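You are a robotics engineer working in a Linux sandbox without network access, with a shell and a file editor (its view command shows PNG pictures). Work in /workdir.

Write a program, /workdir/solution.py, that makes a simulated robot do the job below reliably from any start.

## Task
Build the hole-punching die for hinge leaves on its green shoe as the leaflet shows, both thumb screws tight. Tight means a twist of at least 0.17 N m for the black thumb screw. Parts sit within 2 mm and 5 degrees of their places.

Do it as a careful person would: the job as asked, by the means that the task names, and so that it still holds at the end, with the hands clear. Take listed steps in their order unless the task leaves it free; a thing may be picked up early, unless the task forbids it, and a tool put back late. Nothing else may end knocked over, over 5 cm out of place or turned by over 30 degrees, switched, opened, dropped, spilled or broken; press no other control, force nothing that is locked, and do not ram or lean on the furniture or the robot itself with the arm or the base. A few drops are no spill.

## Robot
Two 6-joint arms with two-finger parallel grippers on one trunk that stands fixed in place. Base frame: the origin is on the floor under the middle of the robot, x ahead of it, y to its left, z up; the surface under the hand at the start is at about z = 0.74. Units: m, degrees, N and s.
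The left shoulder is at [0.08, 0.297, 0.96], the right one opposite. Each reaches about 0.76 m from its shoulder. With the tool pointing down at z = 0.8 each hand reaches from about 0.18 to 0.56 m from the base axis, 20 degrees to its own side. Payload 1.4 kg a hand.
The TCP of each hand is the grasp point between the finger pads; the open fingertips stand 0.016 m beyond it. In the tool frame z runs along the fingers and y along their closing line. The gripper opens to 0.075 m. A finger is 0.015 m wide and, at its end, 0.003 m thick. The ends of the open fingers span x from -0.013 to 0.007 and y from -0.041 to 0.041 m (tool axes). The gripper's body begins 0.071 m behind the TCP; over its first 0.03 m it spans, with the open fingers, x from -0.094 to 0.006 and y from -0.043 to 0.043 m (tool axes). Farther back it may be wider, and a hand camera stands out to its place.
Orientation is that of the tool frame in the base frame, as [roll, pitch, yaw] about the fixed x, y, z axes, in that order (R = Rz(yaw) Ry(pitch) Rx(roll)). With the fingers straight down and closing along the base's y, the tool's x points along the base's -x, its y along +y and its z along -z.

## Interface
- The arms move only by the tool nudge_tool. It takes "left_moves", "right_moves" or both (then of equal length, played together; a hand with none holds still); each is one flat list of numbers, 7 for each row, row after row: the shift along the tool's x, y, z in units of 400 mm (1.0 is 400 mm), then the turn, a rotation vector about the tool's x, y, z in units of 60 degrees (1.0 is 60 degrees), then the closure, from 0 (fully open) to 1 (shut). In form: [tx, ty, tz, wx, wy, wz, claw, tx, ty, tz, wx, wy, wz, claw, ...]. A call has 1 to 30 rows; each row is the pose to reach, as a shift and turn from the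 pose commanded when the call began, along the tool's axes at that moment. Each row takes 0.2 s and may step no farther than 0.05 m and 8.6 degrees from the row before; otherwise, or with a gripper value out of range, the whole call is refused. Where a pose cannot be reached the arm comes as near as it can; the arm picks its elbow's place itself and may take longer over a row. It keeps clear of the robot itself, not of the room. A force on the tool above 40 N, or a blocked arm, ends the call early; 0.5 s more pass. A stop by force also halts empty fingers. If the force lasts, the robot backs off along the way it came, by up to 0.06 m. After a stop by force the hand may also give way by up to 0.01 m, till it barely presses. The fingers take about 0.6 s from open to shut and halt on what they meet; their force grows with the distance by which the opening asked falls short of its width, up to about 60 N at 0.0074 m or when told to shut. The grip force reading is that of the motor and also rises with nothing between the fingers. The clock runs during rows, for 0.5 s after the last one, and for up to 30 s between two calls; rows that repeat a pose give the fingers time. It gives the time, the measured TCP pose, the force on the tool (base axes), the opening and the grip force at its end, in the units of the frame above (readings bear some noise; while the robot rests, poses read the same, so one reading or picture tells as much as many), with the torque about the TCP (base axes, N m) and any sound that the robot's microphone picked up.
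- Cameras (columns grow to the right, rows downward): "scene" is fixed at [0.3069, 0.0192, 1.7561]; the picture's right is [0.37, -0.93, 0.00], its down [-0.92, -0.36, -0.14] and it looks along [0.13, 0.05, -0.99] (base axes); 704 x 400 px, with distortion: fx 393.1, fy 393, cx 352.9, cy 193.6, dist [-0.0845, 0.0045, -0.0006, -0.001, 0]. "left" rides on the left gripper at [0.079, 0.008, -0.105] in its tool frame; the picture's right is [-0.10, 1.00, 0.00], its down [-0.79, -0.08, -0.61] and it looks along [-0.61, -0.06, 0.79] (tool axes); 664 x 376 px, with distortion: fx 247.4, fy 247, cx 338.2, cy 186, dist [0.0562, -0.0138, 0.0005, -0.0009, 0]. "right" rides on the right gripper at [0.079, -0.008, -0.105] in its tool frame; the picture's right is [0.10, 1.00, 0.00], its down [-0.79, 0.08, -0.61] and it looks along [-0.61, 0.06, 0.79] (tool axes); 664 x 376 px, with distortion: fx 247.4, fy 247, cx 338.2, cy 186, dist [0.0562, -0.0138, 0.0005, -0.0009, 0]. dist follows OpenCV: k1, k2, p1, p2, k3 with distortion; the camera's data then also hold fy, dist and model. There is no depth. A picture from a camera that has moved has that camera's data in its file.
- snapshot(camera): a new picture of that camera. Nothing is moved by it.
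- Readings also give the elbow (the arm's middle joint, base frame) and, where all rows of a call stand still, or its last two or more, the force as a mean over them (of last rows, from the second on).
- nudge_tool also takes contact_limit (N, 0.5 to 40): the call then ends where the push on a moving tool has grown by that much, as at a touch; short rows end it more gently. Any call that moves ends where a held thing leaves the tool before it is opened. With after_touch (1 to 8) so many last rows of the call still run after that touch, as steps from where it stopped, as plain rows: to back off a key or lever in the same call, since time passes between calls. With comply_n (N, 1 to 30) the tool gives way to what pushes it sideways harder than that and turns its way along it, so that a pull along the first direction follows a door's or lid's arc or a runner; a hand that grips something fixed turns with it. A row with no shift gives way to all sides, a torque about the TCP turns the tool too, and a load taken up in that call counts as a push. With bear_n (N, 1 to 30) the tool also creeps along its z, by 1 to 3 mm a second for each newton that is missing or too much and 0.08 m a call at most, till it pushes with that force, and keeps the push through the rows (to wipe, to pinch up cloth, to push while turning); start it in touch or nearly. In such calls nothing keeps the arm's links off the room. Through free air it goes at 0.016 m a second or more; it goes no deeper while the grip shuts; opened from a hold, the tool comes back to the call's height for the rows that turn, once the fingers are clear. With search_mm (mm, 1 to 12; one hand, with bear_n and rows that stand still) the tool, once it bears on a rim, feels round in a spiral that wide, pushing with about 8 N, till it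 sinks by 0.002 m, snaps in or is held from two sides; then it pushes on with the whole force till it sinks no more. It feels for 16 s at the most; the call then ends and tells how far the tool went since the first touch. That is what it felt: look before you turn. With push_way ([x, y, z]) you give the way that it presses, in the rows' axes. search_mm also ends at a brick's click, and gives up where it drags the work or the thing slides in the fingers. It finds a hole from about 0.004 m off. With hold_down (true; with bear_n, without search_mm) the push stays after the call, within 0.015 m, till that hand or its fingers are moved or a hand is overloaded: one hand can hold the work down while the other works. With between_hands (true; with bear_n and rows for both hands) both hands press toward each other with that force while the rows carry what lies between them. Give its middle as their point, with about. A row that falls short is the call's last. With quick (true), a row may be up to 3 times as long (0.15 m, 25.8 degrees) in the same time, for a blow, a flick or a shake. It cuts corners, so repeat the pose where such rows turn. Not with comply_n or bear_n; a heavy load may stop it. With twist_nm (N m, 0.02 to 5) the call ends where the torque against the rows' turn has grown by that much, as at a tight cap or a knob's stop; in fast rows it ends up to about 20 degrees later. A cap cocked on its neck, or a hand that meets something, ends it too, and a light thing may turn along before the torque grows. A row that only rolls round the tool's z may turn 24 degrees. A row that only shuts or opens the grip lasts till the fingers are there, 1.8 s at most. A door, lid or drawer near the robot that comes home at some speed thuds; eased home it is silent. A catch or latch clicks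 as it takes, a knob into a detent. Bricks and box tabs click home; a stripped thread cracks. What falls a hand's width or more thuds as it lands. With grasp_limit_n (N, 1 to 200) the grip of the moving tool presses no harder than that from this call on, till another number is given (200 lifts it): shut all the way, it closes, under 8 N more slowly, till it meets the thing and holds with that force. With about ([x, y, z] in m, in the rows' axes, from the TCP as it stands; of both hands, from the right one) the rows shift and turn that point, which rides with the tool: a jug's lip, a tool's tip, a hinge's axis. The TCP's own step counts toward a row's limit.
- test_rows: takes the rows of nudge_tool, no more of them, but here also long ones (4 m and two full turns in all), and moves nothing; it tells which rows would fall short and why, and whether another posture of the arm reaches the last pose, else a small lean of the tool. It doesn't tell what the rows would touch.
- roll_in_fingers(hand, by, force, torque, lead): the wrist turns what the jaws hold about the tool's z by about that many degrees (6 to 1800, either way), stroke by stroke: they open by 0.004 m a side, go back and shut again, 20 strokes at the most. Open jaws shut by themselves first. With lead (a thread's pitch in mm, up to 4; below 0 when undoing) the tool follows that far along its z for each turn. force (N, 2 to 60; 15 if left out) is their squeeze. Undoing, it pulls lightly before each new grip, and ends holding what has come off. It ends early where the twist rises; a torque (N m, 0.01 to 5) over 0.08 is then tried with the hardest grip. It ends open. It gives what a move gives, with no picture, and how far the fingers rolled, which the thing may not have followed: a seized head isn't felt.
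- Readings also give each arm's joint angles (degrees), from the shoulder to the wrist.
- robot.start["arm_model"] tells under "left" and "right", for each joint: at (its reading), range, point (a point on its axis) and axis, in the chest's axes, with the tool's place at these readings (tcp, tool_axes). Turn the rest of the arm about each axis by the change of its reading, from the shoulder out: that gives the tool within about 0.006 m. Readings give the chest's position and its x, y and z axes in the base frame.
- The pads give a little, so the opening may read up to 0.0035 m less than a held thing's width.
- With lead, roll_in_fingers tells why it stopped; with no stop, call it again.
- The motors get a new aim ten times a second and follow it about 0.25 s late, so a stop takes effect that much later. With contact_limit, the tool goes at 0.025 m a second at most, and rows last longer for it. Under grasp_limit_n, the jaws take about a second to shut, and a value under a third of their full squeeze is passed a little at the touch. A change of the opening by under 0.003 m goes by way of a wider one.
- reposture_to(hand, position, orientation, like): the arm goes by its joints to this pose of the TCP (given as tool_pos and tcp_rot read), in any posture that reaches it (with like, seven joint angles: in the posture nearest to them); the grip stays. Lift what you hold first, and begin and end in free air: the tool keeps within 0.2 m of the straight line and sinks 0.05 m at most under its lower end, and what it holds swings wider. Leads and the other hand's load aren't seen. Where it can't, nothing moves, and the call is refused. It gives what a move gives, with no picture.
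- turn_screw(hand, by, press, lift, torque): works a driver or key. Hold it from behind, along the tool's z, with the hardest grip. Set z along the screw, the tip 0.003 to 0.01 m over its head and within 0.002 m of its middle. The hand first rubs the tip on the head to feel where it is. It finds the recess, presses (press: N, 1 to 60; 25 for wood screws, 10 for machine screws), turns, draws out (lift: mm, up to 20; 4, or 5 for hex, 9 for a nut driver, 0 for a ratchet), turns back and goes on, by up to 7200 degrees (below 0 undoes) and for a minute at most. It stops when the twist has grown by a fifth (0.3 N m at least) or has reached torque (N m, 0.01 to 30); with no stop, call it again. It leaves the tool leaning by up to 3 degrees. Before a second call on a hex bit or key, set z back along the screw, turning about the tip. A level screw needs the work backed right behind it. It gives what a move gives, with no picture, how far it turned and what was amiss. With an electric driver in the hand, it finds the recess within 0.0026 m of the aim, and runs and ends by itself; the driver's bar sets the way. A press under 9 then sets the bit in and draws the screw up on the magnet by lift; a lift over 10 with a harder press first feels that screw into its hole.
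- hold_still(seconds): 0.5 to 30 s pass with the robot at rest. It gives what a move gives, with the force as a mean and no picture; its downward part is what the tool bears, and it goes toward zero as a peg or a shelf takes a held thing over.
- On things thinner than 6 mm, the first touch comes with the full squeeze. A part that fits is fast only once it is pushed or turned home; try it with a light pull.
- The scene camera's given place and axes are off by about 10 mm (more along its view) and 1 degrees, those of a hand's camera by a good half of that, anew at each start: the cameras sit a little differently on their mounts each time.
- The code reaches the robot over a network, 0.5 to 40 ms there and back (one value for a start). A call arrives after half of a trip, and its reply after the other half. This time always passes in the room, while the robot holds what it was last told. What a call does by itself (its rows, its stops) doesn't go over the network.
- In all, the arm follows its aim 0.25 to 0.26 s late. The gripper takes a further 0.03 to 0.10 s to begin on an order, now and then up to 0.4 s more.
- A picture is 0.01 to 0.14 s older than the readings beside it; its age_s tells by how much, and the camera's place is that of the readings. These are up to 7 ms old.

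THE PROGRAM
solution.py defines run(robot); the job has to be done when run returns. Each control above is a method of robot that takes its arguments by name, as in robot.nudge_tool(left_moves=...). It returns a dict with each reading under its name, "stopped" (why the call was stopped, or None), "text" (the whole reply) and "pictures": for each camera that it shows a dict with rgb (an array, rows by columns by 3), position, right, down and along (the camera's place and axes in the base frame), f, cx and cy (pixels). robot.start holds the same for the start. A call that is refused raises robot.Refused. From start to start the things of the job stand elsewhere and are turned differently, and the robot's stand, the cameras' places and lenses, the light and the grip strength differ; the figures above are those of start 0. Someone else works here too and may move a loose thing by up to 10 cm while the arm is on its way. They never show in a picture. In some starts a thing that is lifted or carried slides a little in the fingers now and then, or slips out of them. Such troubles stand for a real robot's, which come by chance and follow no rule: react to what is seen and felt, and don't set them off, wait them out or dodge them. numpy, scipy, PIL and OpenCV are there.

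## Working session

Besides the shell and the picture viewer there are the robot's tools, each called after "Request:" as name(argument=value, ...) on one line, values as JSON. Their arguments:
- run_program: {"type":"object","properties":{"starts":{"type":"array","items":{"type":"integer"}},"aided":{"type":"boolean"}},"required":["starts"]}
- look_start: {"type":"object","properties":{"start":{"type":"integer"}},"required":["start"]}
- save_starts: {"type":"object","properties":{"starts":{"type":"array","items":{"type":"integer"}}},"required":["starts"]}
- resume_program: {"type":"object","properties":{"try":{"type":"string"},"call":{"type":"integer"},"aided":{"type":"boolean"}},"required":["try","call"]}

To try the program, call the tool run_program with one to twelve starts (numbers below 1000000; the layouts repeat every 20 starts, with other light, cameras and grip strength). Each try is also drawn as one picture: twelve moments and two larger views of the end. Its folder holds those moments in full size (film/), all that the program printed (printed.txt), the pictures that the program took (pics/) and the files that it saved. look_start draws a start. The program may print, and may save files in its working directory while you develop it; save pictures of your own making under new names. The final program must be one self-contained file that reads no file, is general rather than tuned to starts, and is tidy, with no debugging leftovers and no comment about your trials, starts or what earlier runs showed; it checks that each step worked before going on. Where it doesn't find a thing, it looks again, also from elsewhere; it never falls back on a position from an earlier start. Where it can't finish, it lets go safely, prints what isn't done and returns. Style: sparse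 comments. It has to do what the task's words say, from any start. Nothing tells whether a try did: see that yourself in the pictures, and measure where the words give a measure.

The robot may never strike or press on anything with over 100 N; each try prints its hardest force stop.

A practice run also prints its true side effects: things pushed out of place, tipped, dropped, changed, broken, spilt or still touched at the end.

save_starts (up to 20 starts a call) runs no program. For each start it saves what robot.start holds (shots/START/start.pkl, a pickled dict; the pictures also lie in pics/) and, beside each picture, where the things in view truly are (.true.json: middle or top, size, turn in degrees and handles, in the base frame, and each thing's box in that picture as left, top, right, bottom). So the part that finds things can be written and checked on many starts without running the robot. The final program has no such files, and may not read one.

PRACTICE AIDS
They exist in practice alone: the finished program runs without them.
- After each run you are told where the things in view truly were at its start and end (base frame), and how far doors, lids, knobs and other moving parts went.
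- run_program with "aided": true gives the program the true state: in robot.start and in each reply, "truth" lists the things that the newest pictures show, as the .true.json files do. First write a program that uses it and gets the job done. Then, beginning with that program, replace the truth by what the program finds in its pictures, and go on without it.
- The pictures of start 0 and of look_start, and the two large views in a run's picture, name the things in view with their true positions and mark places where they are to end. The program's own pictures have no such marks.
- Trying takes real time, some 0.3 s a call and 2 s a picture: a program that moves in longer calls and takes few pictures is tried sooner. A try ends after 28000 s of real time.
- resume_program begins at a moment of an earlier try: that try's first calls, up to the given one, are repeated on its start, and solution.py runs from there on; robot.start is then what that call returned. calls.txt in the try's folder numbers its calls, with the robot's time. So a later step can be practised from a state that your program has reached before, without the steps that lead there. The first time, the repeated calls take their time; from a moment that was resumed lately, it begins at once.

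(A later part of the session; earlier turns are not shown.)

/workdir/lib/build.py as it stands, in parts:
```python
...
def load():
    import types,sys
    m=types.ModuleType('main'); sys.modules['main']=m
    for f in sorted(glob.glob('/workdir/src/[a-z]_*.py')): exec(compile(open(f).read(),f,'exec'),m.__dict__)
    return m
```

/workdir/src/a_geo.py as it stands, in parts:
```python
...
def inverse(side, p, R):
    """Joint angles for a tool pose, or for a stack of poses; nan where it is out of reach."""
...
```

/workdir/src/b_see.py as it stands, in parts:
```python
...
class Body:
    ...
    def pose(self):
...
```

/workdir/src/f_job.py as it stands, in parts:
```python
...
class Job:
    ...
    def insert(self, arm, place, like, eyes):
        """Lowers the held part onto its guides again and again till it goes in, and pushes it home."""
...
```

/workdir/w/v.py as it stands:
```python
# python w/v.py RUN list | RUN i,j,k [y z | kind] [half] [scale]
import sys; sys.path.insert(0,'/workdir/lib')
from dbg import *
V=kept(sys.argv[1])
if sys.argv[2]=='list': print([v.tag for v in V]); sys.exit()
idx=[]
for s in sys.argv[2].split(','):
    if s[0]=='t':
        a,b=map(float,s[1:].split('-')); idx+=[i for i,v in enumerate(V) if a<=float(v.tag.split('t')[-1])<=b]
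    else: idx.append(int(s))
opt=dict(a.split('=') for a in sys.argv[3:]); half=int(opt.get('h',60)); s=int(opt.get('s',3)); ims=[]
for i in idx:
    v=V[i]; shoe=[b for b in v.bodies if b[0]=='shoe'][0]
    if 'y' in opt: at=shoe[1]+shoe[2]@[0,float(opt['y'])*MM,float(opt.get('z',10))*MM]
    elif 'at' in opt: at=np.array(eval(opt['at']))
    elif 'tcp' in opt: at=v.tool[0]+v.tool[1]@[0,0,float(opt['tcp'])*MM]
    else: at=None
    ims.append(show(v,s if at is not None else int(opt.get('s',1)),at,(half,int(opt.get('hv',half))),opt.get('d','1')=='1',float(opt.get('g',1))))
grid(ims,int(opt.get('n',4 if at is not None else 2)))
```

```bash
cd /workdir; cat runs/019_start0/out.txt | cut -c1-130 | grep -v lower | head -230
```

```text
[checkpoint survey: call 29 t=65.1 cpu=25]
  65 TAKE dowel [ 0.531  0.224  0.748] arm 0 cost 1.12
  70    look [0.57] dowel [0.53  0.223 0.748] lean 1.3
  73    look [0.70] dowel [0.53  0.224 0.748] lean 0.8
  74    grip 6.90
  74  PUT cost 0.17 foot [-2.3 -0.  37.5] axis [7.4 0. ] sd [1.  0.2 0.6]
  87    look [0.67 0.59] foot [-1.9 -0.  37.6] axis [ 8.2 -0. ] sd [0.2 0.2 0.3]
  89    landed [-2.5  0.8 -0.0] -0.06 aim [ 0.0  0.0  0.0]
  92    landed [-0.6  0.4 -0.0] -0.02 aim [ 0.0  0.0  0.0]
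  93    pressed [-0.7  0.5 -0.0] 0.12 [ 0.4 -0.4  8.3]
  94    look [-1.00 0.56] foot [-2.2 -0.  37.6] axis [ 8.2 -0. ] sd [0.6 0.2 0.6]
  94    seen [ 0.0  0.2 -0.0] 11.76
  97    landed [ 0.5 -0.2 -0.0] 5.17 aim [ 0.2 -0.2  0.0]
  99    pressed [-0.5  0.8 -0.0] 15.44 [-0.3  0.3  1.3]
 100    sunk [-1.1 -0.9 -1.4] [ 0.9 -0.4  5.2]
 102    pushed [-1.6 -0.8 -1.9] [ 2.3 -0.7 14.1]
 103    eased [-0.2 -1.3 -0.3] [ 2.0 -0.1  2.2]
 106    look [0.64 0.53] dowel [0.5   0.069 0.744] lean 0.6
 106    left at [ 0.2 -0.6 -0.5] 0.64
[checkpoint dowel 46: call 56 t=106.9 cpu=28]
 107 TAKE dowel [ 0.530  0.269  0.748] arm 0 cost 1.78
 111    look [0.65] dowel [0.53  0.269 0.749] lean 0.4
 115    look [0.82] dowel [0.53  0.269 0.749] lean 0.3
 117    grip 6.80
 117  PUT cost 0.51 foot [11.6 -0.  35.6] axis [22.3  0. ] sd [0.9 0.2 0.6]
 138    look [0.66 0.39] foot [12.3  0.  35.1] axis [22.7  0. ] sd [0.2 0.2 0.3]
 141    landed [-1.6 -1.8 -0.0] 1.54 aim [ 0.0  0.0  0.0]
 143    landed [-0.4 -0.5 -0.0] 1.48 aim [ 0.0  0.0  0.0]
 144    pressed [-0.3  0.3 -0.0] 14.31 [ 0.6 -0.9  1.8]
 146    sunk [-0.1  1.1 -1.2] [-0.1 -0.5  6.2]
 147    pushed [ 1.0 -0.4 -0.8] [ 0.5 -0.9 14.8]
 148    eased [-0.249 -0.427  0.712] [-3.7  2.8 -0.8]
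 152    look [0.64 0.78] dowel [ 0.5   -0.023  0.745] lean 0.7
 152    left at [ 0.120 -0.429  0.738] 0.73
[checkpoint dowel -46: call 81 t=153.2 cpu=31]
 153 TAKE die plate [ 0.411 -0.272  0.758] arm 1 cost 8.95
 157    look [0.79] die plate [ 0.41  -0.271  0.757] lean 0.4
 159    look [0.76] die plate [ 0.41  -0.271  0.758] lean 0.3
 161    grip 39.90
 161  PUT cost 2.43 foot [ 5.5 -0.  17.5] axis [22.3 -0. ] sd [0.5 0.2 0.5]
 176    look [0.70 0.82] foot [ 5.2  0.1 17.3] axis [22.4 -0. ] sd [0.1 0.1 0.2]
 179    landed [ 2.0  0.5  0.3] -0.54 aim [ 0.0  0.0  0.0]
 181    landed [ 0.7 -0.1 -0.4] 2.48 aim [ 0.0  0.0  0.0]
 182    pressed [ 1.4  0.2 -0.7] 2.67 [ 0.4  0.1  3.8]
 183    look [0.72 0.78] foot [ 5.2  0.1 17.5] axis [22.6 -0. ] sd [0.1 0.1 0.2]
 183    seen [ 3.5 -0.6 -0.9] 0.16
 186    landed [-1.6 -0.2  0.3] 7.63 aim [ 0.1  0.0 -0.1]
 188    pressed [-1.1  0.3  0.5] 9.88 [-1.8 -1.1 -1.6]
 189    sunk [-0.5 -0.3 -0.3] [ 1.1 -0.1  2.1]
 191    pushed [ 1.5  1.3  1.4] [  4.4   1.6  10.9]
 192    eased [-1.0 -0.3  0.5] [ 5.1  2.8 -1.9]
 195    look [0.72 0.80] die plate [0.499 0.023 0.762] lean 0.1
 195    left at [-0.2 -0.4 -0.3] 0.12
[checkpoint die plate 0: call 108 t=196.5 cpu=35]
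 196 TAKE bush [ 0.318  0.253  0.740] arm 0 cost 3.40
 202    look [0.83] bush [0.319 0.253 0.74 ] lean 0.2
 205    look [0.81] bush [0.319 0.253 0.74 ] lean 0.3
 207    grip 12.40
 207  PUT cost 0.74 foot [ 6.5 -0.  27. ] axis [15. -0.] sd [0.7 0.2 0.6]
 223    look [0.82 0.67] foot [ 6.9 -0.1 25.7] axis [15.1 -0.2] sd [0.2 0.1 0.3]
 226    landed [ 0.6 -0.1 -0.0] 1.42 aim [ 0.0  0.0  0.0]
 228    pressed [ 1.1 -0.4 -0.0] 2.24 [ 0.9 -0.4  7.9]
 229    look [0.82 0.76] foot [ 6.9 -0.2 26. ] axis [15.1 -0.3] sd [0.2 0.1 0.3]
 229    seen [ 1.8  0.3 -0.0] 0.31
 231    landed [-1.7  0.9 -0.0] 1.39 aim [-0.0 -0.1 -0.0]
 233    landed [-1.5  2.2 -0.0] 1.65 aim [-0.0 -0.1 -0.0]
 236    landed [ 1.0 -2.1 -0.0] 1.24 aim [-0.0 -0.1 -0.0]
 238    landed [ 1.7  1.7 -0.0] 2.24 aim [-0.0 -0.1 -0.0]
 240    landed [-1.5 -0.8 -0.0] 7.61 aim [-0.0 -0.1 -0.0]
 242    pressed [-1.0 -1.3 -0.0] 10.39 [ 1.7 -0.2  5.3]
 243    sunk [-0.2 -0.9  1.3] [ 4.5 -3.5  3.2]
 244    pushed [ 0.1 -1.4 -0.3] [ 3.8 -3.1  7.6]
 245    eased [-0.7 -0.9  1.1] [ 2.3 -0.8  3.1]
 248    look [0.87 0.73] bush [0.499 0.023 0.761] lean 0.9
 248    left at [-0.4 -0.5 -0.6] 0.95
[checkpoint bush 0: call 138 t=249.5 cpu=40]
 250 TAKE bush [ 0.601  0.022  0.739] arm 0 cost 5.44
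 254    look [0.80] bush [0.6   0.022 0.739] lean 0.7
 261    look [0.80] bush [0.601 0.022 0.739] lean 0.6
 262    grip 12.60
 262  PUT cost 1.23 foot [14.2  0.  26. ] axis [37.6 -0. ] sd [0.7 0.2 0.6]
 268    look [0.77 0.67] foot [14.1  0.1 25.7] axis [39.3  0.2] sd [0.2 0.1 0.3]
 271    landed [ 1.1 -1.6 -0.0] 1.15 aim [ 0.0  0.0  0.0]
 273    landed [ 0.1 -1.6 -0.0] 1.25 aim [ 0.0  0.0  0.0]
 275    pressed [ 1.2 -2.7 -0.0] 1.52 [ 0.1  0.4  7.0]
 276    look [0.73 0.80] foot [14.  -0.  25.8] axis [39.1  0. ] sd [0.2 0.1 0.2]
 276    seen [ 0.9 -2.6 -0.0] 0.29
 278    landed [ 0.1  1.6 -0.0] 1.27 aim [-0.0  0.1  0.0]
 280    pressed [ 0.3  1.6 -0.0] 9.75 [ 1.3 -1.6  2.4]
 281    sunk [-0.9  0.8 -1.4] [-0.7  0.4  3.9]
 283    pushed [ 1.0 -0.3 -1.7] [-0.5  0.6 11.9]
 284    eased [-1.3 -1.0 -0.3] [-0.2 -0.4  2.2]
 286    look [0.77 0.75] bush [0.499 0.049 0.761] lean 0.8
 286    left at [-0.7 -0.2 -0.6] 0.80
[checkpoint bush 26: call 166 t=287.8 cpu=44]
 288 TAKE bush [ 0.662  0.103  0.739] arm 0 cost 6.20
 292    look [0.83] bush [0.663 0.103 0.739] lean 0.7
 295    look [0.66] bush [0.662 0.102 0.739] lean 0.7
 296    grip 12.50
 296  PUT cost 1.47 foot [13.2  0.  24.9] axis [37.6  0. ] sd [0.7 0.2 0.6]
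 310    look [0.72 0.68] foot [14.6 -0.1 23.5] axis [40.6 -0.1] sd [0.2 0.1 0.3]
 313    landed [-0.6  0.5 -0.0] 1.85 aim [ 0.0  0.0  0.0]
 314    pressed [ 0.3  1.0 -0.0] 10.44 [ 1.1 -1.2  2.4]
 316    sunk [-0.8 -0.0 -1.3] [-1.2  0.6  4.6]
 317    pushed [ 1.2 -1.4 -2.0] [-1.4  1.4 12.1]
 318    eased [-0.3 -0.4 -0.1] [-2.6  1.4  1.9]
 321    look [0.79 0.78] bush [ 0.499 -0.003  0.762] lean 0.7
 321    left at [-0.3 -0.5 -0.4] 0.67
[checkpoint bush -26: call 187 t=322.4 cpu=47]
 322 TAKE pillar [ 0.530  0.320  0.749] arm 0 cost 0.76
 330    look [0.66] pillar [0.531 0.32  0.749] lean 0.3
 332    look [0.57] pillar [0.531 0.32  0.749] lean 0.2
 334    grip 11.20
 334  PUT cost 0.30 foot [11.6  0.  87.4] axis [ 7.9 -0. ] sd [1.5 0.4 0.5]
 342    look [0.74 0.69] foot [12.2 -0.1 87.3] axis [ 8.5 -0.1] sd [0.2 0.2 0.3]
 345    landed [-1.7 -0.2 -0.0] 1.25 aim [ 0.0  0.0  0.0]
 347    pressed [-1.9 -0.1 -0.0] 2.07 [-2.6  0.6  7.2]
 348    look [0.73 0.69] foot [12.5 -0.2 87.1] axis [ 8.5 -0.2] sd [0.2 0.2 0.3]
 348    seen [-1.8 -1.3 -0.0] -0.32
 350    landed [ 2.3 -1.1 -0.0] 0.62 aim [ 0.1 -0.1 -0.0]
 353    landed [-0.5  0.2 -0.0] 7.27 aim [ 0.1 -0.1 -0.0]
 354    pressed [-0.9  0.7 -0.0] 17.57 [-1.3  0.2  0.5]
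 355    sunk [-0.4 -1.0  1.0] [ 5.3 -2.5  2.5]
 357    pushed [-1.0 -0.9 -0.7] [ 3.3 -1.3  7.0]
 358    eased [-0.4 -1.5  0.8] [-0.3  0.1  1.4]
 361    look [0.77 0.78] pillar [0.499 0.095 0.745] lean 0.5
 361    left at [-0.3 -0.4  0.3] 0.49
[checkpoint pillar 72: call 213 t=362.3 cpu=51]
 362 TAKE pillar [ 0.531  0.381  0.749] arm 0 cost 2.06
 367    look [0.73] pillar [0.531 0.381 0.749] lean 0.3
 369    look [0.72] pillar [0.531 0.381 0.749] lean 0.3
 371    grip 11.10
 371  PUT cost 0.96 foot [40.5 -0.  77.8] axis [30. -0.] sd [1.4 0.4 0.9]
 385    look [0.77 0.60] foot [42.3 -0.2 75.6] axis [30.5 -0.1] sd [0.2 0.2 0.3]
 388    landed [ 0.7 -0.8 -0.0] 1.57 aim [ 0.0  0.0  0.0]
 389    pressed [ 0.7  0.1 -0.0] 14.56 [ 0.9 -1.4  1.0]
 391    sunk [ 0.0  0.2 -0.1] [ 2.4 -2.2  2.4]
 392    pushed [ 1.7 -1.8 -0.9] [ 2.1 -2.1  9.9]
 393    eased [-1.2 -1.6  0.9] [ 1.4 -0.6  1.4]
 396    look [0.84 0.72] pillar [ 0.498 -0.048  0.746] lean 0.7
 396    left at [-1.6  0.8  1.5] 0.68
[checkpoint pillar -72: call 234 t=397.6 cpu=54]
 398 TAKE spring [ 0.321  0.078  0.740] arm 0 cost 1.31
 403    look [0.72] spring [0.321 0.077 0.741] lean 0.1
 405    look [0.71] spring [0.321 0.077 0.741] lean 0.2
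 407    grip 22.40
 407  PUT cost 0.19 foot [ 5.6 -0.  45.1] axis [15.3 -0. ] sd [0.8 0.2 0.5]
 415    look [0.72 0.59] foot [ 5.6 -0.4 45.3] axis [15.2 -0.5] sd [0.2 0.1 0.3]
 418    landed [ 0.1 -0.2  0.0] 3.16 aim [ 0.0  0.0  0.0]
 419    pressed [-3.7  2.7  0.0] 16.51 [ 0.3 -0.6  1.1]
 423    sunk [-1.4 -0.6 -1.7] [-0.1  0.4  5.3]
 424    pushed [-0.8 -0.6 -2.7] [  0.7   0.1  12.7]
 425    eased [-0.5 -0.6 -0.0] [ 0.8 -1.4  0.6]
 429    look [0.82 0.72] spring [0.499 0.095 0.762] lean 0.6
 429    left at [-0.9 -0.1  0.4] 0.64
[checkpoint spring 72: call 254 t=430.3 cpu=58]
 430 TAKE spring [ 0.589  0.180  0.740] arm 0 cost 2.55
 434    look [0.72] spring [0.588 0.18  0.74 ] lean 0.8
 436    look [0.61] spring [0.588 0.18  0.74 ] lean 0.8
 438    grip 22.20
 438  PUT cost 0.95 foot [12.6 -0.  42.3] axis [30.1 -0. ] sd [0.8 0.2 0.5]
 452    look [0.70 0.70] foot [12.5 -0.1 41.8] axis [28.  -0.2] sd [0.3 0.2 0.3]
 454    landed [-0.1 -1.1 -0.0] 4.94 aim [ 0.0  0.0  0.0]
 456    pressed [-2.1  2.0 -0.0] 17.47 [ 0.4 -0.7  2.2]
 459    sunk [-0.0 -1.4 -1.3] [ 0.5 -0.1  4.2]
 461    pushed [ 1.2 -3.5 -2.1] [ 0.9 -0.1 14.5]
 462    eased [-0.3 -2.4  0.2] [-1.0  1.9  1.8]
 465    look [0.83 0.78] spring [ 0.499 -0.049  0.762] lean 2.2
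 465    left at [-0.6 -0.5  0.2] 2.19
[checkpoint spring -72: call 275 t=466.7 cpu=60]
 467 TAKE punch plate [ 0.479 -0.248  0.758] arm 1 cost 10.20
 471    look [0.59] punch plate [ 0.479 -0.247  0.757] lean 0.6
 473    look [0.57] punch plate [ 0.479 -0.246  0.757] lean 0.6
 475    grip 41.90
 475  PUT cost 1.41 foot [ 7.3 -0.  18.4] axis [29.8  0. ] sd [0.6 0.2 0.5]
 491    look [0.69 0.77] foot [ 6.9  0.1 18.9] axis [29.6  0.3] sd [0.1 0.1 0.2]
 494    landed [-2.9 -1.0 -0.2] 0.16 aim [ 0.0  0.0  0.0]
 496    landed [-2.1 -2.9  0.4] 14.38 aim [ 0.0  0.0  0.0]
 497    pressed [-2.3 -2.9  0.5] 16.90 [ 1.8  1.9 -5.5]
 499    sunk [-1.2 -1.1 -0.0] [ 5.5  2.5  1.5]
 501    pushed [-0.7  0.8  0.1] [ 3.6  1.3  6.0]
 502    eased [-2.2 -0.9 -0.8] [ 0.1 -0.2 -0.7]
 504    look [0.70 0.83] punch plate [0.498 0.022 0.808] lean 0.2
 504    left at [-1.0 -1.3 -0.1] 0.23
[checkpoint punch plate 0: call 297 t=505.8 cpu=63]
 506 TAKE punch [ 0.369  0.055  0.740] arm 0 cost 6.14
 518    look [0.66] punch [0.369 0.055 0.74 ] lean 0.4
 520    look [0.71] punch [0.369 0.055 0.74 ] lean 0.2
 522    grip 10.40
 522  PUT cost 1.28 foot [11.8 -0.  49.4] axis [15.2 -0. ] sd [0.9 0.3 0.5]
 532    look [0.67 0.42] foot [10.8 -0.2 49.2] axis [13.6 -0.1] sd [0.3 0.2 0.4]
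 534    landed [-0.4 -0.6  0.0] -1.95 aim [ 0.0  0.0  0.0]
 536    pressed [-0.3 -0.6  0.0] -1.23 [ 3.8 -2.6  4.0]
 537    look [0.68 0.43] foot [10.9 -0.2 48.9] axis [13.6 -0.1] sd [0.3 0.2 0.4]
 537    seen [ 4.2 -4.4  0.0] -11.64
 539    landed [ 2.3 -2.3  0.0] -3.81 aim [-0.0  0.1 -0.0]
 541    landed [-0.6 -0.3  0.0] 0.53 aim [-0.0  0.1 -0.0]
 543    pressed [-0.1  0.5  0.0] 8.20 [ 4.1 -3.0  0.3]
 545    sunk [-0.8 -0.7 -0.3] [ 2.7 -2.2  7.7]
 546    pushed [-0.6 -1.0 -1.5] [ 1.7 -0.9 13.9]
 548    eased [-0.8 -2.1  5.7] [-6.7  4.8 -0.6]
 551    look [0.53 0.15] punch [0.499 0.022 0.788] lean 2.2
 551    left at [-0.8 -1.3  2.9] 2.23
 551 TROUBLE the punch is not home
 551 TAKE punch [ 0.499  0.022  0.788] arm 0 cost 6.19
 557    look [0.60] punch [0.499 0.022 0.787] lean 2.4
 561    look [0.63] punch [0.5   0.022 0.787] lean 2.4
 563    grip 10.50
 563  PUT cost 1.19 foot [ 7.2 -0.  50.2] axis [14.6 -0. ] sd [1.1 0.3 0.9]
 568    look [0.69 0.39] foot [ 7.3 -0.1 50.4] axis [15.2 -0. ] sd [0.3 0.2 0.4]
 570    landed [ 1.8 -0.7  0.0] 1.94 aim [ 0.0  0.0  0.0]
 573    landed [ 1.3 -0.6  0.0] 0.60 aim [ 0.0  0.0  0.0]
 574    pressed [-0.2 -0.2  0.0] 5.38 [ 2.4 -1.5  0.6]
 576    sunk [-0.2 -0.9 -0.2] [ 2.5 -2.2  9.2]
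 578    pushed [ 0.6 -1.8 -2.0] [ 1.6 -1.0 14.7]
 579    eased [-0.2 -1.5  4.8] [-6.0  3.0 -2.0]
 582    look [0.55 0.21] punch [0.498 0.023 0.789] lean 2.4
 582    left at [-1.5 -1.0  3.9] 2.41
 582 TROUBLE the punch is not home
 582 TAKE punch [ 0.498  0.023  0.789] arm 0 cost 6.18
 588    look [0.55] punch [0.498 0.022 0.789] lean 3.0
 590    look [0.56] punch [0.499 0.022 0.788] lean 3.1
 592    grip 10.50
 592  PUT cost 1000.00 foot [10.4 -0.  48.7] axis [14.7 -0. ] sd [1.1 0.3 0.6]
 592 TROUBLE no way to seat the punch
Traceback (most recent call last):
  File "/workdir/lib/dbg.py", line 132, in dev_run
    (after or Job.build)(job)
    ~~~~~~~~~~~~~~~~~~~~^^^^^
  File "/workdir/src/f_job.py", line 372, in build
```

```bash
cd /workdir; cat runs/019_start5/out.txt | cut -c1-120 | grep -v "lower\|look\|grip\|PUT\|sunk\|pushed" | head -170; python w/v.py 019_start0 t530-582 y=0 z=55 n=4 h=60 s=3
```

```text
[checkpoint survey: call 29 t=63.8 cpu=23]
  64 TAKE dowel [ 0.439  0.124  0.749] arm 0 cost 1.12
  85    landed [-2.7  6.9 -0.0] 0.94 aim [ 0.0  0.0  0.0]
  87    landed [ 0.3 -3.8 -0.0] 0.13 aim [ 0.0  0.0  0.0]
  89    landed [ 1.7  0.6 -0.0] 0.05 aim [ 0.0  0.0  0.0]
  91    landed [-1.6 -1.7 -0.0] 5.20 aim [ 0.0  0.0  0.0]
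  93    pressed [-1.9 -1.7 -0.0] 13.54 [ 0.6  0.8  1.6]
  97    eased [ 0.3  0.7  0.2] [ 0.6 -0.9  1.8]
 100    left at [ 0.5 -0.3 -0.1] 1.06
[checkpoint dowel 46: call 52 t=101.4 cpu=26]
 101 TAKE dowel [ 0.439  0.169  0.749] arm 0 cost 2.33
 127    landed [-2.0  3.0 -0.0] 1.07 aim [ 0.0  0.0  0.0]
 129    landed [-1.5 -2.8 -0.0] 0.94 aim [ 0.0  0.0  0.0]
 131    landed [ 4.0  1.6 -0.0] 1.12 aim [ 0.0  0.0  0.0]
 134    landed [-0.8 -1.4 -0.0] 2.00 aim [ 0.0  0.0  0.0]
 135    pressed [-1.2 -2.1 -0.0] 12.90 [ 1.3 -0.9  1.9]
 139    eased [ 1.3  0.4  0.3] [ 0.6 -1.5  1.8]
 142    left at [ 0.7 -0.2 -0.0] 0.73
[checkpoint dowel -46: call 76 t=143.8 cpu=29]
 144 TAKE die plate [ 0.358 -0.354  0.757] arm 1 cost 2.96
 181    landed [ 1.2  0.1 -0.3] 0.66 aim [ 0.0  0.0  0.0]
 183    pressed [ 1.0 -0.2 -0.5] 0.70 [-0.8  0.3  3.1]
 184    seen [ 1.3 -0.9 -0.6] 0.00
 187    landed [-0.5  0.4  0.4] 0.43 aim [ 0.0  0.1 -0.1]
 188    pressed [-1.0  0.2  0.5] 2.19 [ 0.8  0.3  3.2]
 189    seen [-0.3 -0.0  0.5] 1.74
 192    landed [-1.4 -0.5 -0.4] -0.09 aim [ 0.4  0.3 -0.1]
 194    landed [ 3.1 -0.3 -0.2] 0.15 aim [ 0.4  0.3 -0.1]
 196    landed [-0.3  0.8 -0.2] 3.11 aim [ 0.4  0.3 -0.1]
 198    pressed [-2.1  0.7 -0.3] 8.63 [ 0.3 -0.4 -1.4]
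 202    eased [-0.7  1.0 -0.3] [-0.1 -0.9 -2.2]
 205    left at [-0.5  0.4 -0.3] 0.19
[checkpoint die plate 0: call 111 t=206.4 cpu=32]
 206 TAKE bush [ 0.247 -0.036  0.740] arm 1 cost 2.69
 236    landed [ 0.0  0.9 -0.0] -0.21 aim [ 0.0  0.0  0.0]
 237    pressed [-0.7  0.7 -0.0] -0.35 [ 1.4 -0.1  8.9]
 238    seen [-0.2  1.1 -0.0] -0.37
 241    landed [ 0.6 -1.3 -0.0] 3.36 aim [ 0.2 -0.3 -0.0]
 242    pressed [-0.5 -1.8 -0.0] 8.95 [ 0.8  0.5  5.0]
 246    eased [-0.5 -0.4  1.4] [-3.4 -3.0  0.2]
 249    left at [-0.7  0.0 -0.6] 1.10
[checkpoint bush 0: call 137 t=250.9 cpu=38]
 251 TAKE bush [ 0.244 -0.126  0.740] arm 1 cost 2.94
 278    landed [-0.1  0.4  0.0] 0.97 aim [ 0.0  0.0  0.0]
 280    pressed [-1.8 -0.8  0.0] 8.49 [ 0.3 -0.1  5.3]
 284    eased [-0.6 -1.1  1.3] [-1.8 -1.7  1.5]
 287    left at [-0.6 -0.3 -0.6] 0.87
[checkpoint bush 26: call 158 t=288.1 cpu=43]
 288 TAKE bush [ 0.458  0.091  0.739] arm 0 cost 6.64
 314    landed [ 0.5  0.2 -0.0] 1.71 aim [ 0.0  0.0  0.0]
 316    pressed [ 0.3 -0.5 -0.0] 8.00 [ 0.7 -1.4  5.3]
 319    seen [-0.3  0.1 -0.0] 8.83
 322    landed [-0.5 -1.2 -0.0] 2.32 aim [ 0.4 -0.2 -0.0]
 324    pressed [-0.5 -1.0 -0.0] 8.11 [ 1.2 -0.8  4.7]
 328    eased [ 0.9  1.9  0.9] [ 0.7 -1.0  2.1]
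 330    left at [-0.7  0.2 -0.3] 0.63
[checkpoint bush -26: call 186 t=331.9 cpu=46]
 332 TAKE pillar [ 0.438  0.220  0.749] arm 0 cost 0.54
 353    landed [ 2.3  1.7 -0.0] 0.60 aim [ 0.0  0.0  0.0]
 355    landed [-2.5 -1.8 -0.0] 4.52 aim [ 0.0  0.0  0.0]
 356    pressed [-2.5 -2.2 -0.0] 13.87 [ 0.540  0.330  0.950]
 360    seen [-0.3 -0.2 -0.0] 16.57
 364    landed [ 2.5  1.7 -0.0] 0.31 aim [ 0.4  0.1 -0.0]
 366    landed [-1.9 -2.7 -0.0] 2.36 aim [ 0.4  0.1 -0.0]
 368    landed [ 2.1  3.3 -0.0] 0.30 aim [ 0.4  0.1 -0.0]
 370    landed [ 0.2 -2.1 -0.0] 0.04 aim [ 0.4  0.1 -0.0]
 372    landed [ 1.4  3.6 -0.0] 0.18 aim [ 0.4  0.1 -0.0]
 375    landed [-3.6 -0.5 -0.0] 0.13 aim [ 0.4  0.1 -0.0]
 377    landed [ 3.9 -0.6 -0.0] 0.18 aim [ 0.4  0.1 -0.0]
 379    landed [-1.3 -2.1 -0.0] 1.49 aim [ 0.4  0.1 -0.0]
 381    landed [ 1.2  1.6 -0.0] 1.86 aim [ 0.4  0.1 -0.0]
 383    pressed [ 1.0  1.2 -0.0] 13.17 [-0.0 -1.0  0.6]
 387    eased [-0.7 -1.2  0.9] [ 0.100  0.300  0.800]
 390    left at [-0.2 -0.4  0.7] 0.59
[checkpoint pillar 72: call 222 t=391.4 cpu=51]
 391 TAKE pillar [ 0.438  0.280  0.749] arm 0 cost 2.59
 417    landed [ 1.6  1.1 -0.0] 1.75 aim [ 0.0  0.0  0.0]
 420    landed [-0.9 -0.9 -0.0] 1.75 aim [ 0.0  0.0  0.0]
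 421    pressed [-1.4 -2.7 -0.0] 12.55 [ 0.6 -0.2  1.2]
 425    eased [-0.2 -0.5  0.1] [ 0.100  0.100  0.800]
 428    left at [ 0.1  0.2  0.5] 0.54
[checkpoint pillar -72: call 244 t=429.6 cpu=55]
 430 TAKE spring [ 0.503  0.147  0.740] arm 0 cost 1.05
 452    landed [ 1.7  1.9 -0.0] 2.81 aim [ 0.0  0.0  0.0]
 454    landed [-1.1  0.3 -0.0] 5.79 aim [ 0.0  0.0  0.0]
 455    pressed [-2.9  1.3 -0.0] 13.66 [ 0.0  0.2  0.6]
 462    eased [-0.7 -0.4 -0.4] [-0.7  0.4 -0.3]
 465    left at [-0.3  0.0  0.7] 0.44
[checkpoint spring 72: call 266 t=466.5 cpu=58]
 466 TAKE spring [ 0.212  0.047  0.741] arm 1 cost 2.19
 496    landed [ 0.6  1.4  0.0] 2.34 aim [ 0.0  0.0  0.0]
 497    pressed [ 1.9  1.8  0.0] 10.89 [ 0.4 -0.3  1.4]
 504    eased [-0.951  0.827  0.846] [-1.8 -1.3  0.8]
 507    left at [-0.5 -0.0  0.2] 0.69
[checkpoint spring -72: call 288 t=508.4 cpu=61]
 508 TAKE punch plate [ 0.452 -0.339  0.757] arm 1 cost 3.15
 549    landed [ 0.1  1.3  0.1] 0.81 aim [ 0.0  0.0  0.0]
 551    pressed [ 0.6  0.5  0.4] 0.80 [ 1.6  2.1  6.4]
 552    seen [-0.1  0.8  0.5] 0.09
 554    landed [-0.2 -0.9 -0.3] 8.96 aim [ 0.2 -0.3  0.1]
 556    pressed [-1.4 -2.2 -0.3] 16.03 [ 0.1  0.4 -3.3]
 560    eased [-1.5 -1.1 -0.3] [-2.9 -1.1 -2.0]
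 563    left at [-1.0 -1.7 -0.3] 0.21
[checkpoint punch plate 0: call 316 t=564.7 cpu=64]
 565 TAKE punch [ 0.212  0.103  0.741] arm 1 cost 5.85
 597    landed [ 0.1 -1.1 -0.0] 1.24 aim [ 0.0  0.0  0.0]
 598    pressed [-0.9 -0.3 -0.0] 14.53 [-0.3 -0.9  1.1]
 603    eased [-1.0 -1.4  0.3] [-2.2 -0.8 -1.1]
 606    left at [-0.8 -2.0  0.0] 0.24
[checkpoint punch 0: call 338 t=607.2 cpu=71]
 607 TAKE punch [ 0.301  0.157  0.740] arm 0 cost 6.01
 638    landed [ 0.7 -0.4 -0.0] 1.82 aim [ 0.0  0.0  0.0]
 639    pressed [ 0.7  1.8 -0.0] 15.19 [-1.0 -0.0  1.5]
 644    seen [-0.2  0.3 -0.0] 32.19
 648    landed [-0.8 -0.0 -0.0] 6.21 aim [ 0.3 -0.3 -0.0]
 649    pressed [-2.1 -0.0 -0.0] 16.35 [-0.8 -0.1  1.7]
 654    seen [-0.3  0.3 -0.0] 32.16
 657    landed [ 0.4  0.1 -0.0] 3.56 aim [ 0.6 -0.4 -0.0]
 659    pressed [-0.9 -0.4 -0.0] 12.63 [ 0.1 -0.3  2.0]
 664    seen [-0.4  0.0 -0.0] 32.16
 667    landed [ 2.1  0.4 -0.0] 1.04 aim [ 0.6 -0.4 -0.0]
 669    pressed [ 2.4 -0.1 -0.0] 0.30 [ 3.3 -1.4 11.1]
 670    seen [ 3.8  1.0 -0.0] 0.11
 672    landed [-0.1 -1.6 -0.0] 4.05 aim [ 0.6 -0.4 -0.0]
 674    pressed [-1.3 -0.6 -0.0] 14.16 [ 0.2  0.3  1.9]
 678    seen [ 0.1  0.4 -0.0] 32.39
 682    landed [ 0.3 -0.8 -0.0] 5.01 aim [ 0.7 -0.5 -0.0]
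 684    pressed [-1.1 -0.6 -0.0] 14.33 [ 0.3 -0.6  1.8]
 688    seen [-0.3 -0.2 -0.0] 31.51
 692    landed [ 0.3  1.1 -0.0] 0.61 aim [ 1.0 -0.3 -0.0]
 693    pressed [ 0.9  0.7 -0.0] -0.36 [ 1.5 -0.1  9.4]
 694    seen [ 2.4  2.1 -0.0] -0.09
 697    landed [ 1.5 -0.7 -0.0] 0.45 aim [ 1.0 -0.3 -0.0]
 698    pressed [ 1.6 -0.9 -0.0] -0.26 [ 0.7  0.5  8.1]
 700    seen [ 2.5 -0.1 -0.0] -0.00
 702    landed [ 2.0 -0.5 -0.0] 0.34 aim [ 1.0 -0.3 -0.0]
 704    pressed [ 2.5 -1.0 -0.0] -0.42 [-0.1  1.5  8.0]
 705    seen [ 3.4  0.2 -0.0] 0.10
 707    landed [ 0.6 -1.6 -0.0] 2.37 aim [ 1.0 -0.3 -0.0]
 709    pressed [-1.5 -0.8 -0.0] 14.60 [-0.220  0.200  0.890]
 713    seen [ 1.2  0.7 -0.0] 31.58
 717    landed [-1.9 -2.3 -0.0] 5.49 aim [ 0.6 -0.7  0.0]
 718    pressed [-1.9 -1.7 -0.0] 13.63 [ 0.7  0.1  1.6]
 723    seen [-0.1  0.3 -0.0] 31.82
 727    landed [ 1.0 -1.2 -0.0] 0.63 aim [ 0.7 -0.8  0.0]
 728    pressed [ 1.5 -1.4 -0.0] -0.35 [-1.2  1.8  6.7]
 729    seen [ 2.8  0.1 -0.0] -0.06
 732    landed [ 1.3  0.1 -0.0] 0.32 aim [ 0.7 -0.8  0.0]
 733    pressed [ 1.9 -0.2 -0.0] -0.60 [-0.7  0.9  7.7]
 735    seen [ 2.9  1.0 -0.0] 0.02
 737    landed [ 0.7 -0.9 -0.0] 3.91 aim [ 0.7 -0.8  0.0]
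 739    pressed [-1.2 -0.6 -0.0] 13.97 [ 0.8 -0.6  1.9]
 743    seen [ 0.8  0.9 -0.0] 31.75
 747    landed [ 0.8 -1.8 -0.0] 3.44 aim [ 0.7 -0.8  0.0]
 748    pressed [-0.2 -0.1 -0.0] 12.41 [-0.5 -0.7  2.3]
 753    seen [ 0.3 -0.0 -0.0] 31.39
 757    landed [ 1.7  1.0 -0.0] 0.76 aim [ 0.6 -1.0 -0.0]
 759    landed [ 0.8 -1.8 -0.0] 3.03 aim [ 0.6 -1.0 -0.0]
 760    pressed [-1.4 -0.8 -0.0] 13.94 [ 0.2 -0.4  1.4]
 765    seen [ 0.1 -0.1 -0.0] 31.57
 769    landed [ 1.5  0.1 -0.0] 0.60 aim [ 0.6 -1.0 -0.0]
 770    pressed [ 1.9 -0.0 -0.0] -0.19 [ 2.5 -0.6 11.0]
 771    seen [ 3.3  1.2 -0.0] 0.01
 774    landed [ 1.0 -2.0 -0.0] 2.65 aim [ 0.6 -1.0 -0.0]
 775    pressed [-0.7  0.1 -0.0] 14.09 [ 0.6 -0.8  1.6]
 780    seen [ 1.0  0.5 -0.0] 31.30
 784    landed [ 1.2  0.2 -0.0] 3.58 aim [ 0.6 -1.2  0.0]
 785    pressed [-1.0 -0.2 -0.0] 15.31 [-0.4 -0.3  1.4]
 790    seen [ 0.3  0.2 -0.0] 31.67
 793    landed [ 0.6 -0.6 -0.0] 5.82 aim [ 0.6 -1.2  0.0]
```

View /workdir/w/a.png

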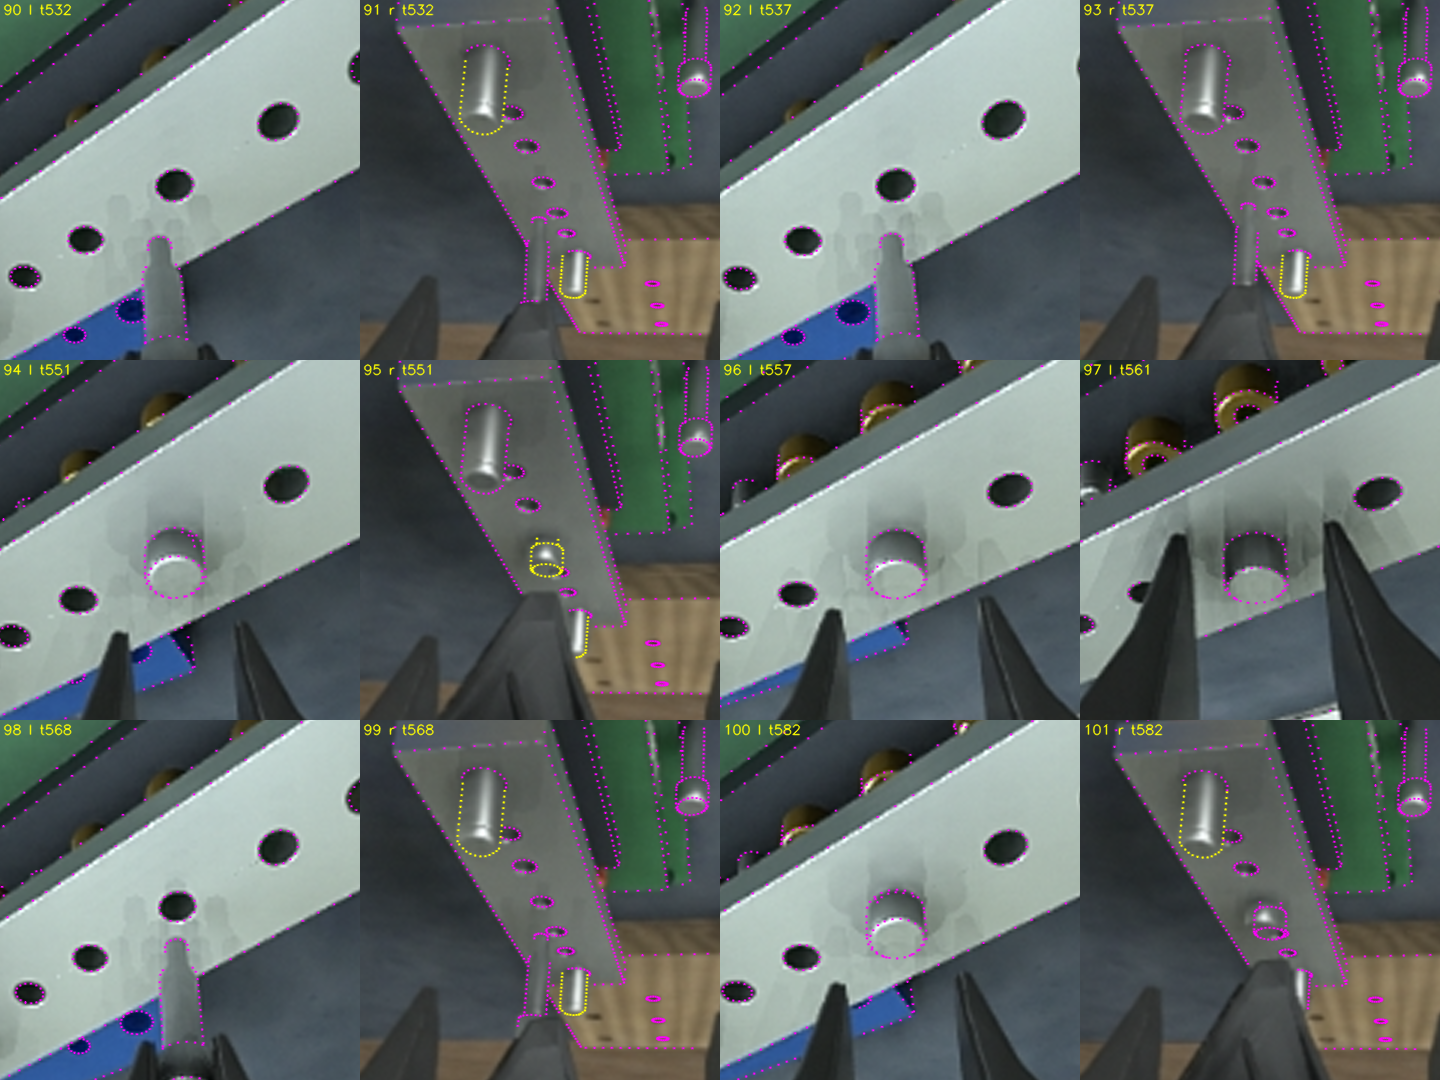

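```bash
cd /workdir; cat > w/cmds.py <<'EOF'
import sys; sys.path.insert(0,'/workdir/lib')
from dbg import *
def calls(run):
    """per call: side, t, rows of joint commands, reading before, reading after, felt"""
    out=[]; pose={}; q={}
    for n,k,r in pickle.load(open(f'/workdir/runs/{run}/log.pkl','rb')):
        for s,side in (('left',1),('right',-1)):
            if n=='reposture_to' and k['hand']==s:
                pose[s]=np.array(k['position']),Rotation.from_euler('xyz',k['orientation'],degrees=True).as_matrix()
            if n=='nudge_tool' and s+'_moves' in k and s in pose:
                m=np.reshape(k[s+'_moves'],(-1,7)); p0,R0=pose[s]
                P=p0+m[:,:3]*.4@R0.T; R=R0@Rotation.from_rotvec(m[:,3:6]*60,degrees=True).as_matrix()
                c=inverse(side,P,R); before=inverse(side,p0,R0); pose[s]=P[-1],R[-1]
                out.append(dict(side=side,t=r['t'],c=c,c0=before,q0=q[s],q=np.delete(r[s+'_joint angles'],2),f=np.array(r.get(s+'_mean force',r[s+'_wrist_force'])),w=r[s+'_grip_width'],claw=m[-1,6]))
            if s+'_joint angles' in r: q[s]=np.delete(r[s+'_joint angles'],2)
    return out
if __name__=='__main__':
    np.set_printoptions(formatter={'float':lambda x:'%5.1f'%x})
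    for c in calls(sys.argv[1]):
        if float(sys.argv[2])<=c['t']<=float(sys.argv[3]):
            print('%4.0f %2d n%2d'%(c['t'],c['side'],len(c['c'])),'q',c['q'],'dq',c['q']-c['q0'],'lead',c['c'][-1]-c['q'],'F',c['f'])
EOF
python w/cmds.py 019_start5 76 92;python w/cmds.py 019_start5 352 384; python w/cmds.py 019_start0 522 549
```

```text
  77  1 n14 q [ 44.4  55.0  61.6  56.3  90.7  -2.2] dq [ 19.0  12.4 -29.9  19.0  -1.3  -7.2] lead [ -0.3   0.1  -1.4   0.3   0.3   0.4] F [ -1.4   1.3  -0.7]
  82 -1 n19 q [ 19.9  -5.5 143.7   8.0  64.9 -30.7] dq [ 42.9  -6.1  40.3 -67.9 -25.3 -18.1] lead [  0.0   0.2   0.1  -0.4  -0.0   0.3] F [  0.0  -1.1   1.1]
  85  1 n 8 q [ 43.7  53.6  67.5  50.3  90.9  -1.3] dq [ -0.6  -1.4   6.0  -6.0   0.2   0.9] lead [ -0.3   1.3   1.3  -2.7   0.8   0.3] F [  2.0  -2.7   8.1]
  87  1 n 9 q [ 44.5  54.1  66.4  49.3  91.1  -1.8] dq [  0.8   0.5  -1.1  -1.0   0.2  -0.5] lead [  0.3   1.7   0.8  -1.0   0.6  -0.5] F [  0.2  -0.0   4.9]
  89  1 n 8 q [ 43.9  54.2  66.4  49.8  90.9  -1.4] dq [ -0.6   0.1   0.0   0.5  -0.2   0.4] lead [ -0.5   1.2   1.5  -1.8  -0.8   0.5] F [ -0.5   0.0   4.7]
  91  1 n 8 q [ 44.3  54.1  67.6  48.4  90.4  -2.2] dq [  0.4  -0.1   1.2  -1.4  -0.5  -0.8] lead [  0.4   1.2   0.5  -0.5  -0.3  -0.1] F [  0.8  -0.4   1.2]
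 353  1 n 8 q [ 41.4  49.6  63.2  59.1  91.8   1.1] dq [ -0.3   0.0   3.8  -4.5   0.7   0.4] lead [ -0.3   0.7   1.7  -1.6   0.6   0.5] F [  0.8  -1.1   4.1]
 355  1 n 8 q [ 41.9  49.5  64.2  58.2  91.5   1.4] dq [  0.5  -0.1   1.0  -0.9  -0.3   0.3] lead [  0.4   0.7   0.8  -0.7  -0.5   0.4] F [  1.2  -0.3   0.9]
 356  1 n 5 q [ 42.0  50.4  65.0  56.8  91.4   1.4] dq [  0.1   0.9   0.8  -1.4  -0.1   0.0] lead [  0.3   1.1   0.7   0.4  -0.5   0.4] F [  0.5   0.3   0.9]
 358  1 n 4 q [ 41.6  49.6  66.8  55.1  91.7   1.2] dq [ -0.4  -0.8   1.8  -1.7   0.3  -0.2] lead [ -0.2  -1.0   0.8  -1.0   0.7  -0.7] F [  3.6  -4.2   1.3]
 359  1 n 5 q [ 41.6  49.6  67.1  54.9  91.7   1.2] dq [  0.0   0.0   0.3  -0.2   0.0   0.0] lead [ -0.2   1.2   1.7  -1.1   0.5  -0.6] F [  1.9  -3.3   6.7]
 360  1 n 3 q [ 41.7  49.5  67.0  54.9  91.6   1.2] dq [  0.1  -0.1  -0.1   0.0  -0.1   0.0] lead [ -0.1  -0.5  -0.1  -0.1   0.1  -0.0] F [  0.1  -0.6   0.6]
 364  1 n11 q [ 41.5  49.6  63.2  59.1  91.9   0.8] dq [ -0.2   0.1  -3.8   4.2   0.3  -0.4] lead [ -0.4   1.0   1.2  -1.2   0.5  -0.5] F [  0.8  -1.7   4.8]
 366  1 n 8 q [ 42.0  49.6  63.6  58.7  91.5   1.2] dq [  0.5   0.0   0.4  -0.4  -0.4   0.4] lead [  0.3   1.0   0.9  -0.8  -0.5   0.5] F [  0.5  -0.0   1.3]
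 368  1 n 8 q [ 41.4  49.6  63.2  59.4  91.8   0.7] dq [ -0.6   0.0  -0.4   0.7   0.3  -0.5] lead [ -0.3   0.9   1.4  -1.6   0.6  -0.5] F [  1.0  -2.0   4.6]
 370  1 n 8 q [ 41.8  49.9  62.6  59.5  91.5   1.2] dq [  0.4   0.3  -0.6   0.1  -0.3   0.5] lead [  0.5   0.8   1.7  -1.6  -0.5   0.5] F [  1.1   0.5   3.0]
 372  1 n 8 q [ 41.4  49.7  62.9  59.7  92.0   0.9] dq [ -0.4  -0.2   0.3   0.2   0.5  -0.3] lead [ -0.2   0.8   1.8  -1.9   0.4  -0.6] F [  3.4  -3.5   6.8]
 375  1 n 8 q [ 41.9  49.6  63.2  59.7  91.5   1.4] dq [  0.5  -0.1   0.3   0.0  -0.5   0.5] lead [  0.5   1.1   1.1  -1.8  -0.5   0.4] F [  3.9  -2.4   7.4]
 377  1 n 8 q [ 41.6  49.8  62.7  59.0  91.8   0.8] dq [ -0.3   0.2  -0.5  -0.7   0.3  -0.6] lead [ -0.4   1.2   1.0  -0.8   0.6  -0.5] F [ -0.7  -0.5   3.0]
 379  1 n 8 q [ 41.9  49.8  63.1  59.2  91.5   1.2] dq [  0.3   0.0   0.4   0.2  -0.3   0.4] lead [  0.4   0.8   1.3  -1.3  -0.5   0.5] F [  0.4  -0.1   0.9]
 381  1 n 8 q [ 41.6  49.6  63.5  58.9  91.8   0.9] dq [ -0.3  -0.2   0.4  -0.3   0.3  -0.3] lead [ -0.4   1.0   1.0  -1.0   0.6  -0.6] F [  0.2  -1.8   2.3]
 383  1 n 5 q [ 41.6  50.6  64.7  57.0  91.6   0.9] dq [  0.0   1.0   1.2  -1.9  -0.2   0.0] lead [ -0.4   1.3   0.5   0.6   0.7  -0.6] F [ -0.0  -1.0   0.6]
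 527  1 n19 q [ 32.5  58.0  39.2  65.5  89.9   0.8] dq [ -5.8  24.4 -66.2  41.3   1.2   4.1] lead [ -0.2   0.1  -0.4   0.1  -0.1   0.1] F [ -4.7   2.4  -1.5]
 532 -1 n21 q [ 16.4  21.3  96.8  35.4  54.7 -48.8] dq [ 39.1  20.7  -7.4 -38.7 -35.1 -38.6] lead [ -0.0  -0.1   0.4  -0.6  -0.1   0.2] F [ -0.6   0.1  -1.3]
 534  1 n 8 q [ 32.3  60.5  37.6  66.2  90.3   1.2] dq [ -0.2   2.5  -1.2   0.6   0.4   0.4] lead [ -0.4  -1.3   0.6  -1.2   0.5   0.4] F [  6.1  -4.2   2.0]
 536  1 n 5 q [ 32.3  60.0  38.8  65.4  90.3   1.4] dq [  0.0  -0.5   1.2  -0.8   0.0   0.2] lead [ -0.4   0.6   0.2   0.1   0.5   0.2] F [  3.8  -2.6   4.0]
 537  1 n 3 q [ 32.3  60.0  36.5  66.0  90.2   1.3] dq [  0.0   0.0  -2.3   0.6  -0.1  -0.1] lead [  0.0  -0.1   2.0  -0.6   0.1   0.1] F [  0.0  -0.8   0.7]
 539  1 n 7 q [ 32.2  61.4  35.5  66.9  90.1   1.0] dq [ -0.1   1.4  -1.0   0.9  -0.1  -0.3] lead [ -0.4  -2.0   2.2  -1.8  -0.6  -0.6] F [  4.0  -3.5   0.7]
 541  1 n 8 q [ 32.2  61.0  37.2  66.1  90.1   1.0] dq [  0.0  -0.4   1.7  -0.8   0.0   0.0] lead [ -0.4  -2.5   2.1  -1.8  -0.6  -0.6] F [  5.5  -3.8   0.6]
 543  1 n 5 q [ 32.2  60.6  39.7  64.1  90.1   0.8] dq [  0.0  -0.4   2.5  -2.0   0.0  -0.2] lead [ -0.4  -0.7   0.4   0.7  -0.6  -0.4] F [  4.1  -3.0   0.3]
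 545  1 n 8 q [ 32.1  60.5  45.4  58.4  89.9   0.8] dq [ -0.1  -0.1   5.7  -5.7  -0.2   0.0] lead [ -0.4   1.8   2.0  -1.6  -0.5  -0.0] F [  2.7  -2.2   7.7]
 546  1 n 5 q [ 32.1  60.7  45.5  58.4  89.8   0.8] dq [  0.0   0.2   0.1   0.0  -0.1   0.0] lead [ -0.4   4.1   3.3  -0.7  -0.4  -0.0] F [  1.7  -0.9  13.9]
 548  1 n 3 q [ 32.2  60.0  45.1  58.9  89.8   0.8] dq [  0.1  -0.7  -0.4   0.5   0.0   0.0] lead [ -0.1   0.5   0.0  -0.5   0.0   0.0] F [ -6.7   4.8  -0.6]
```

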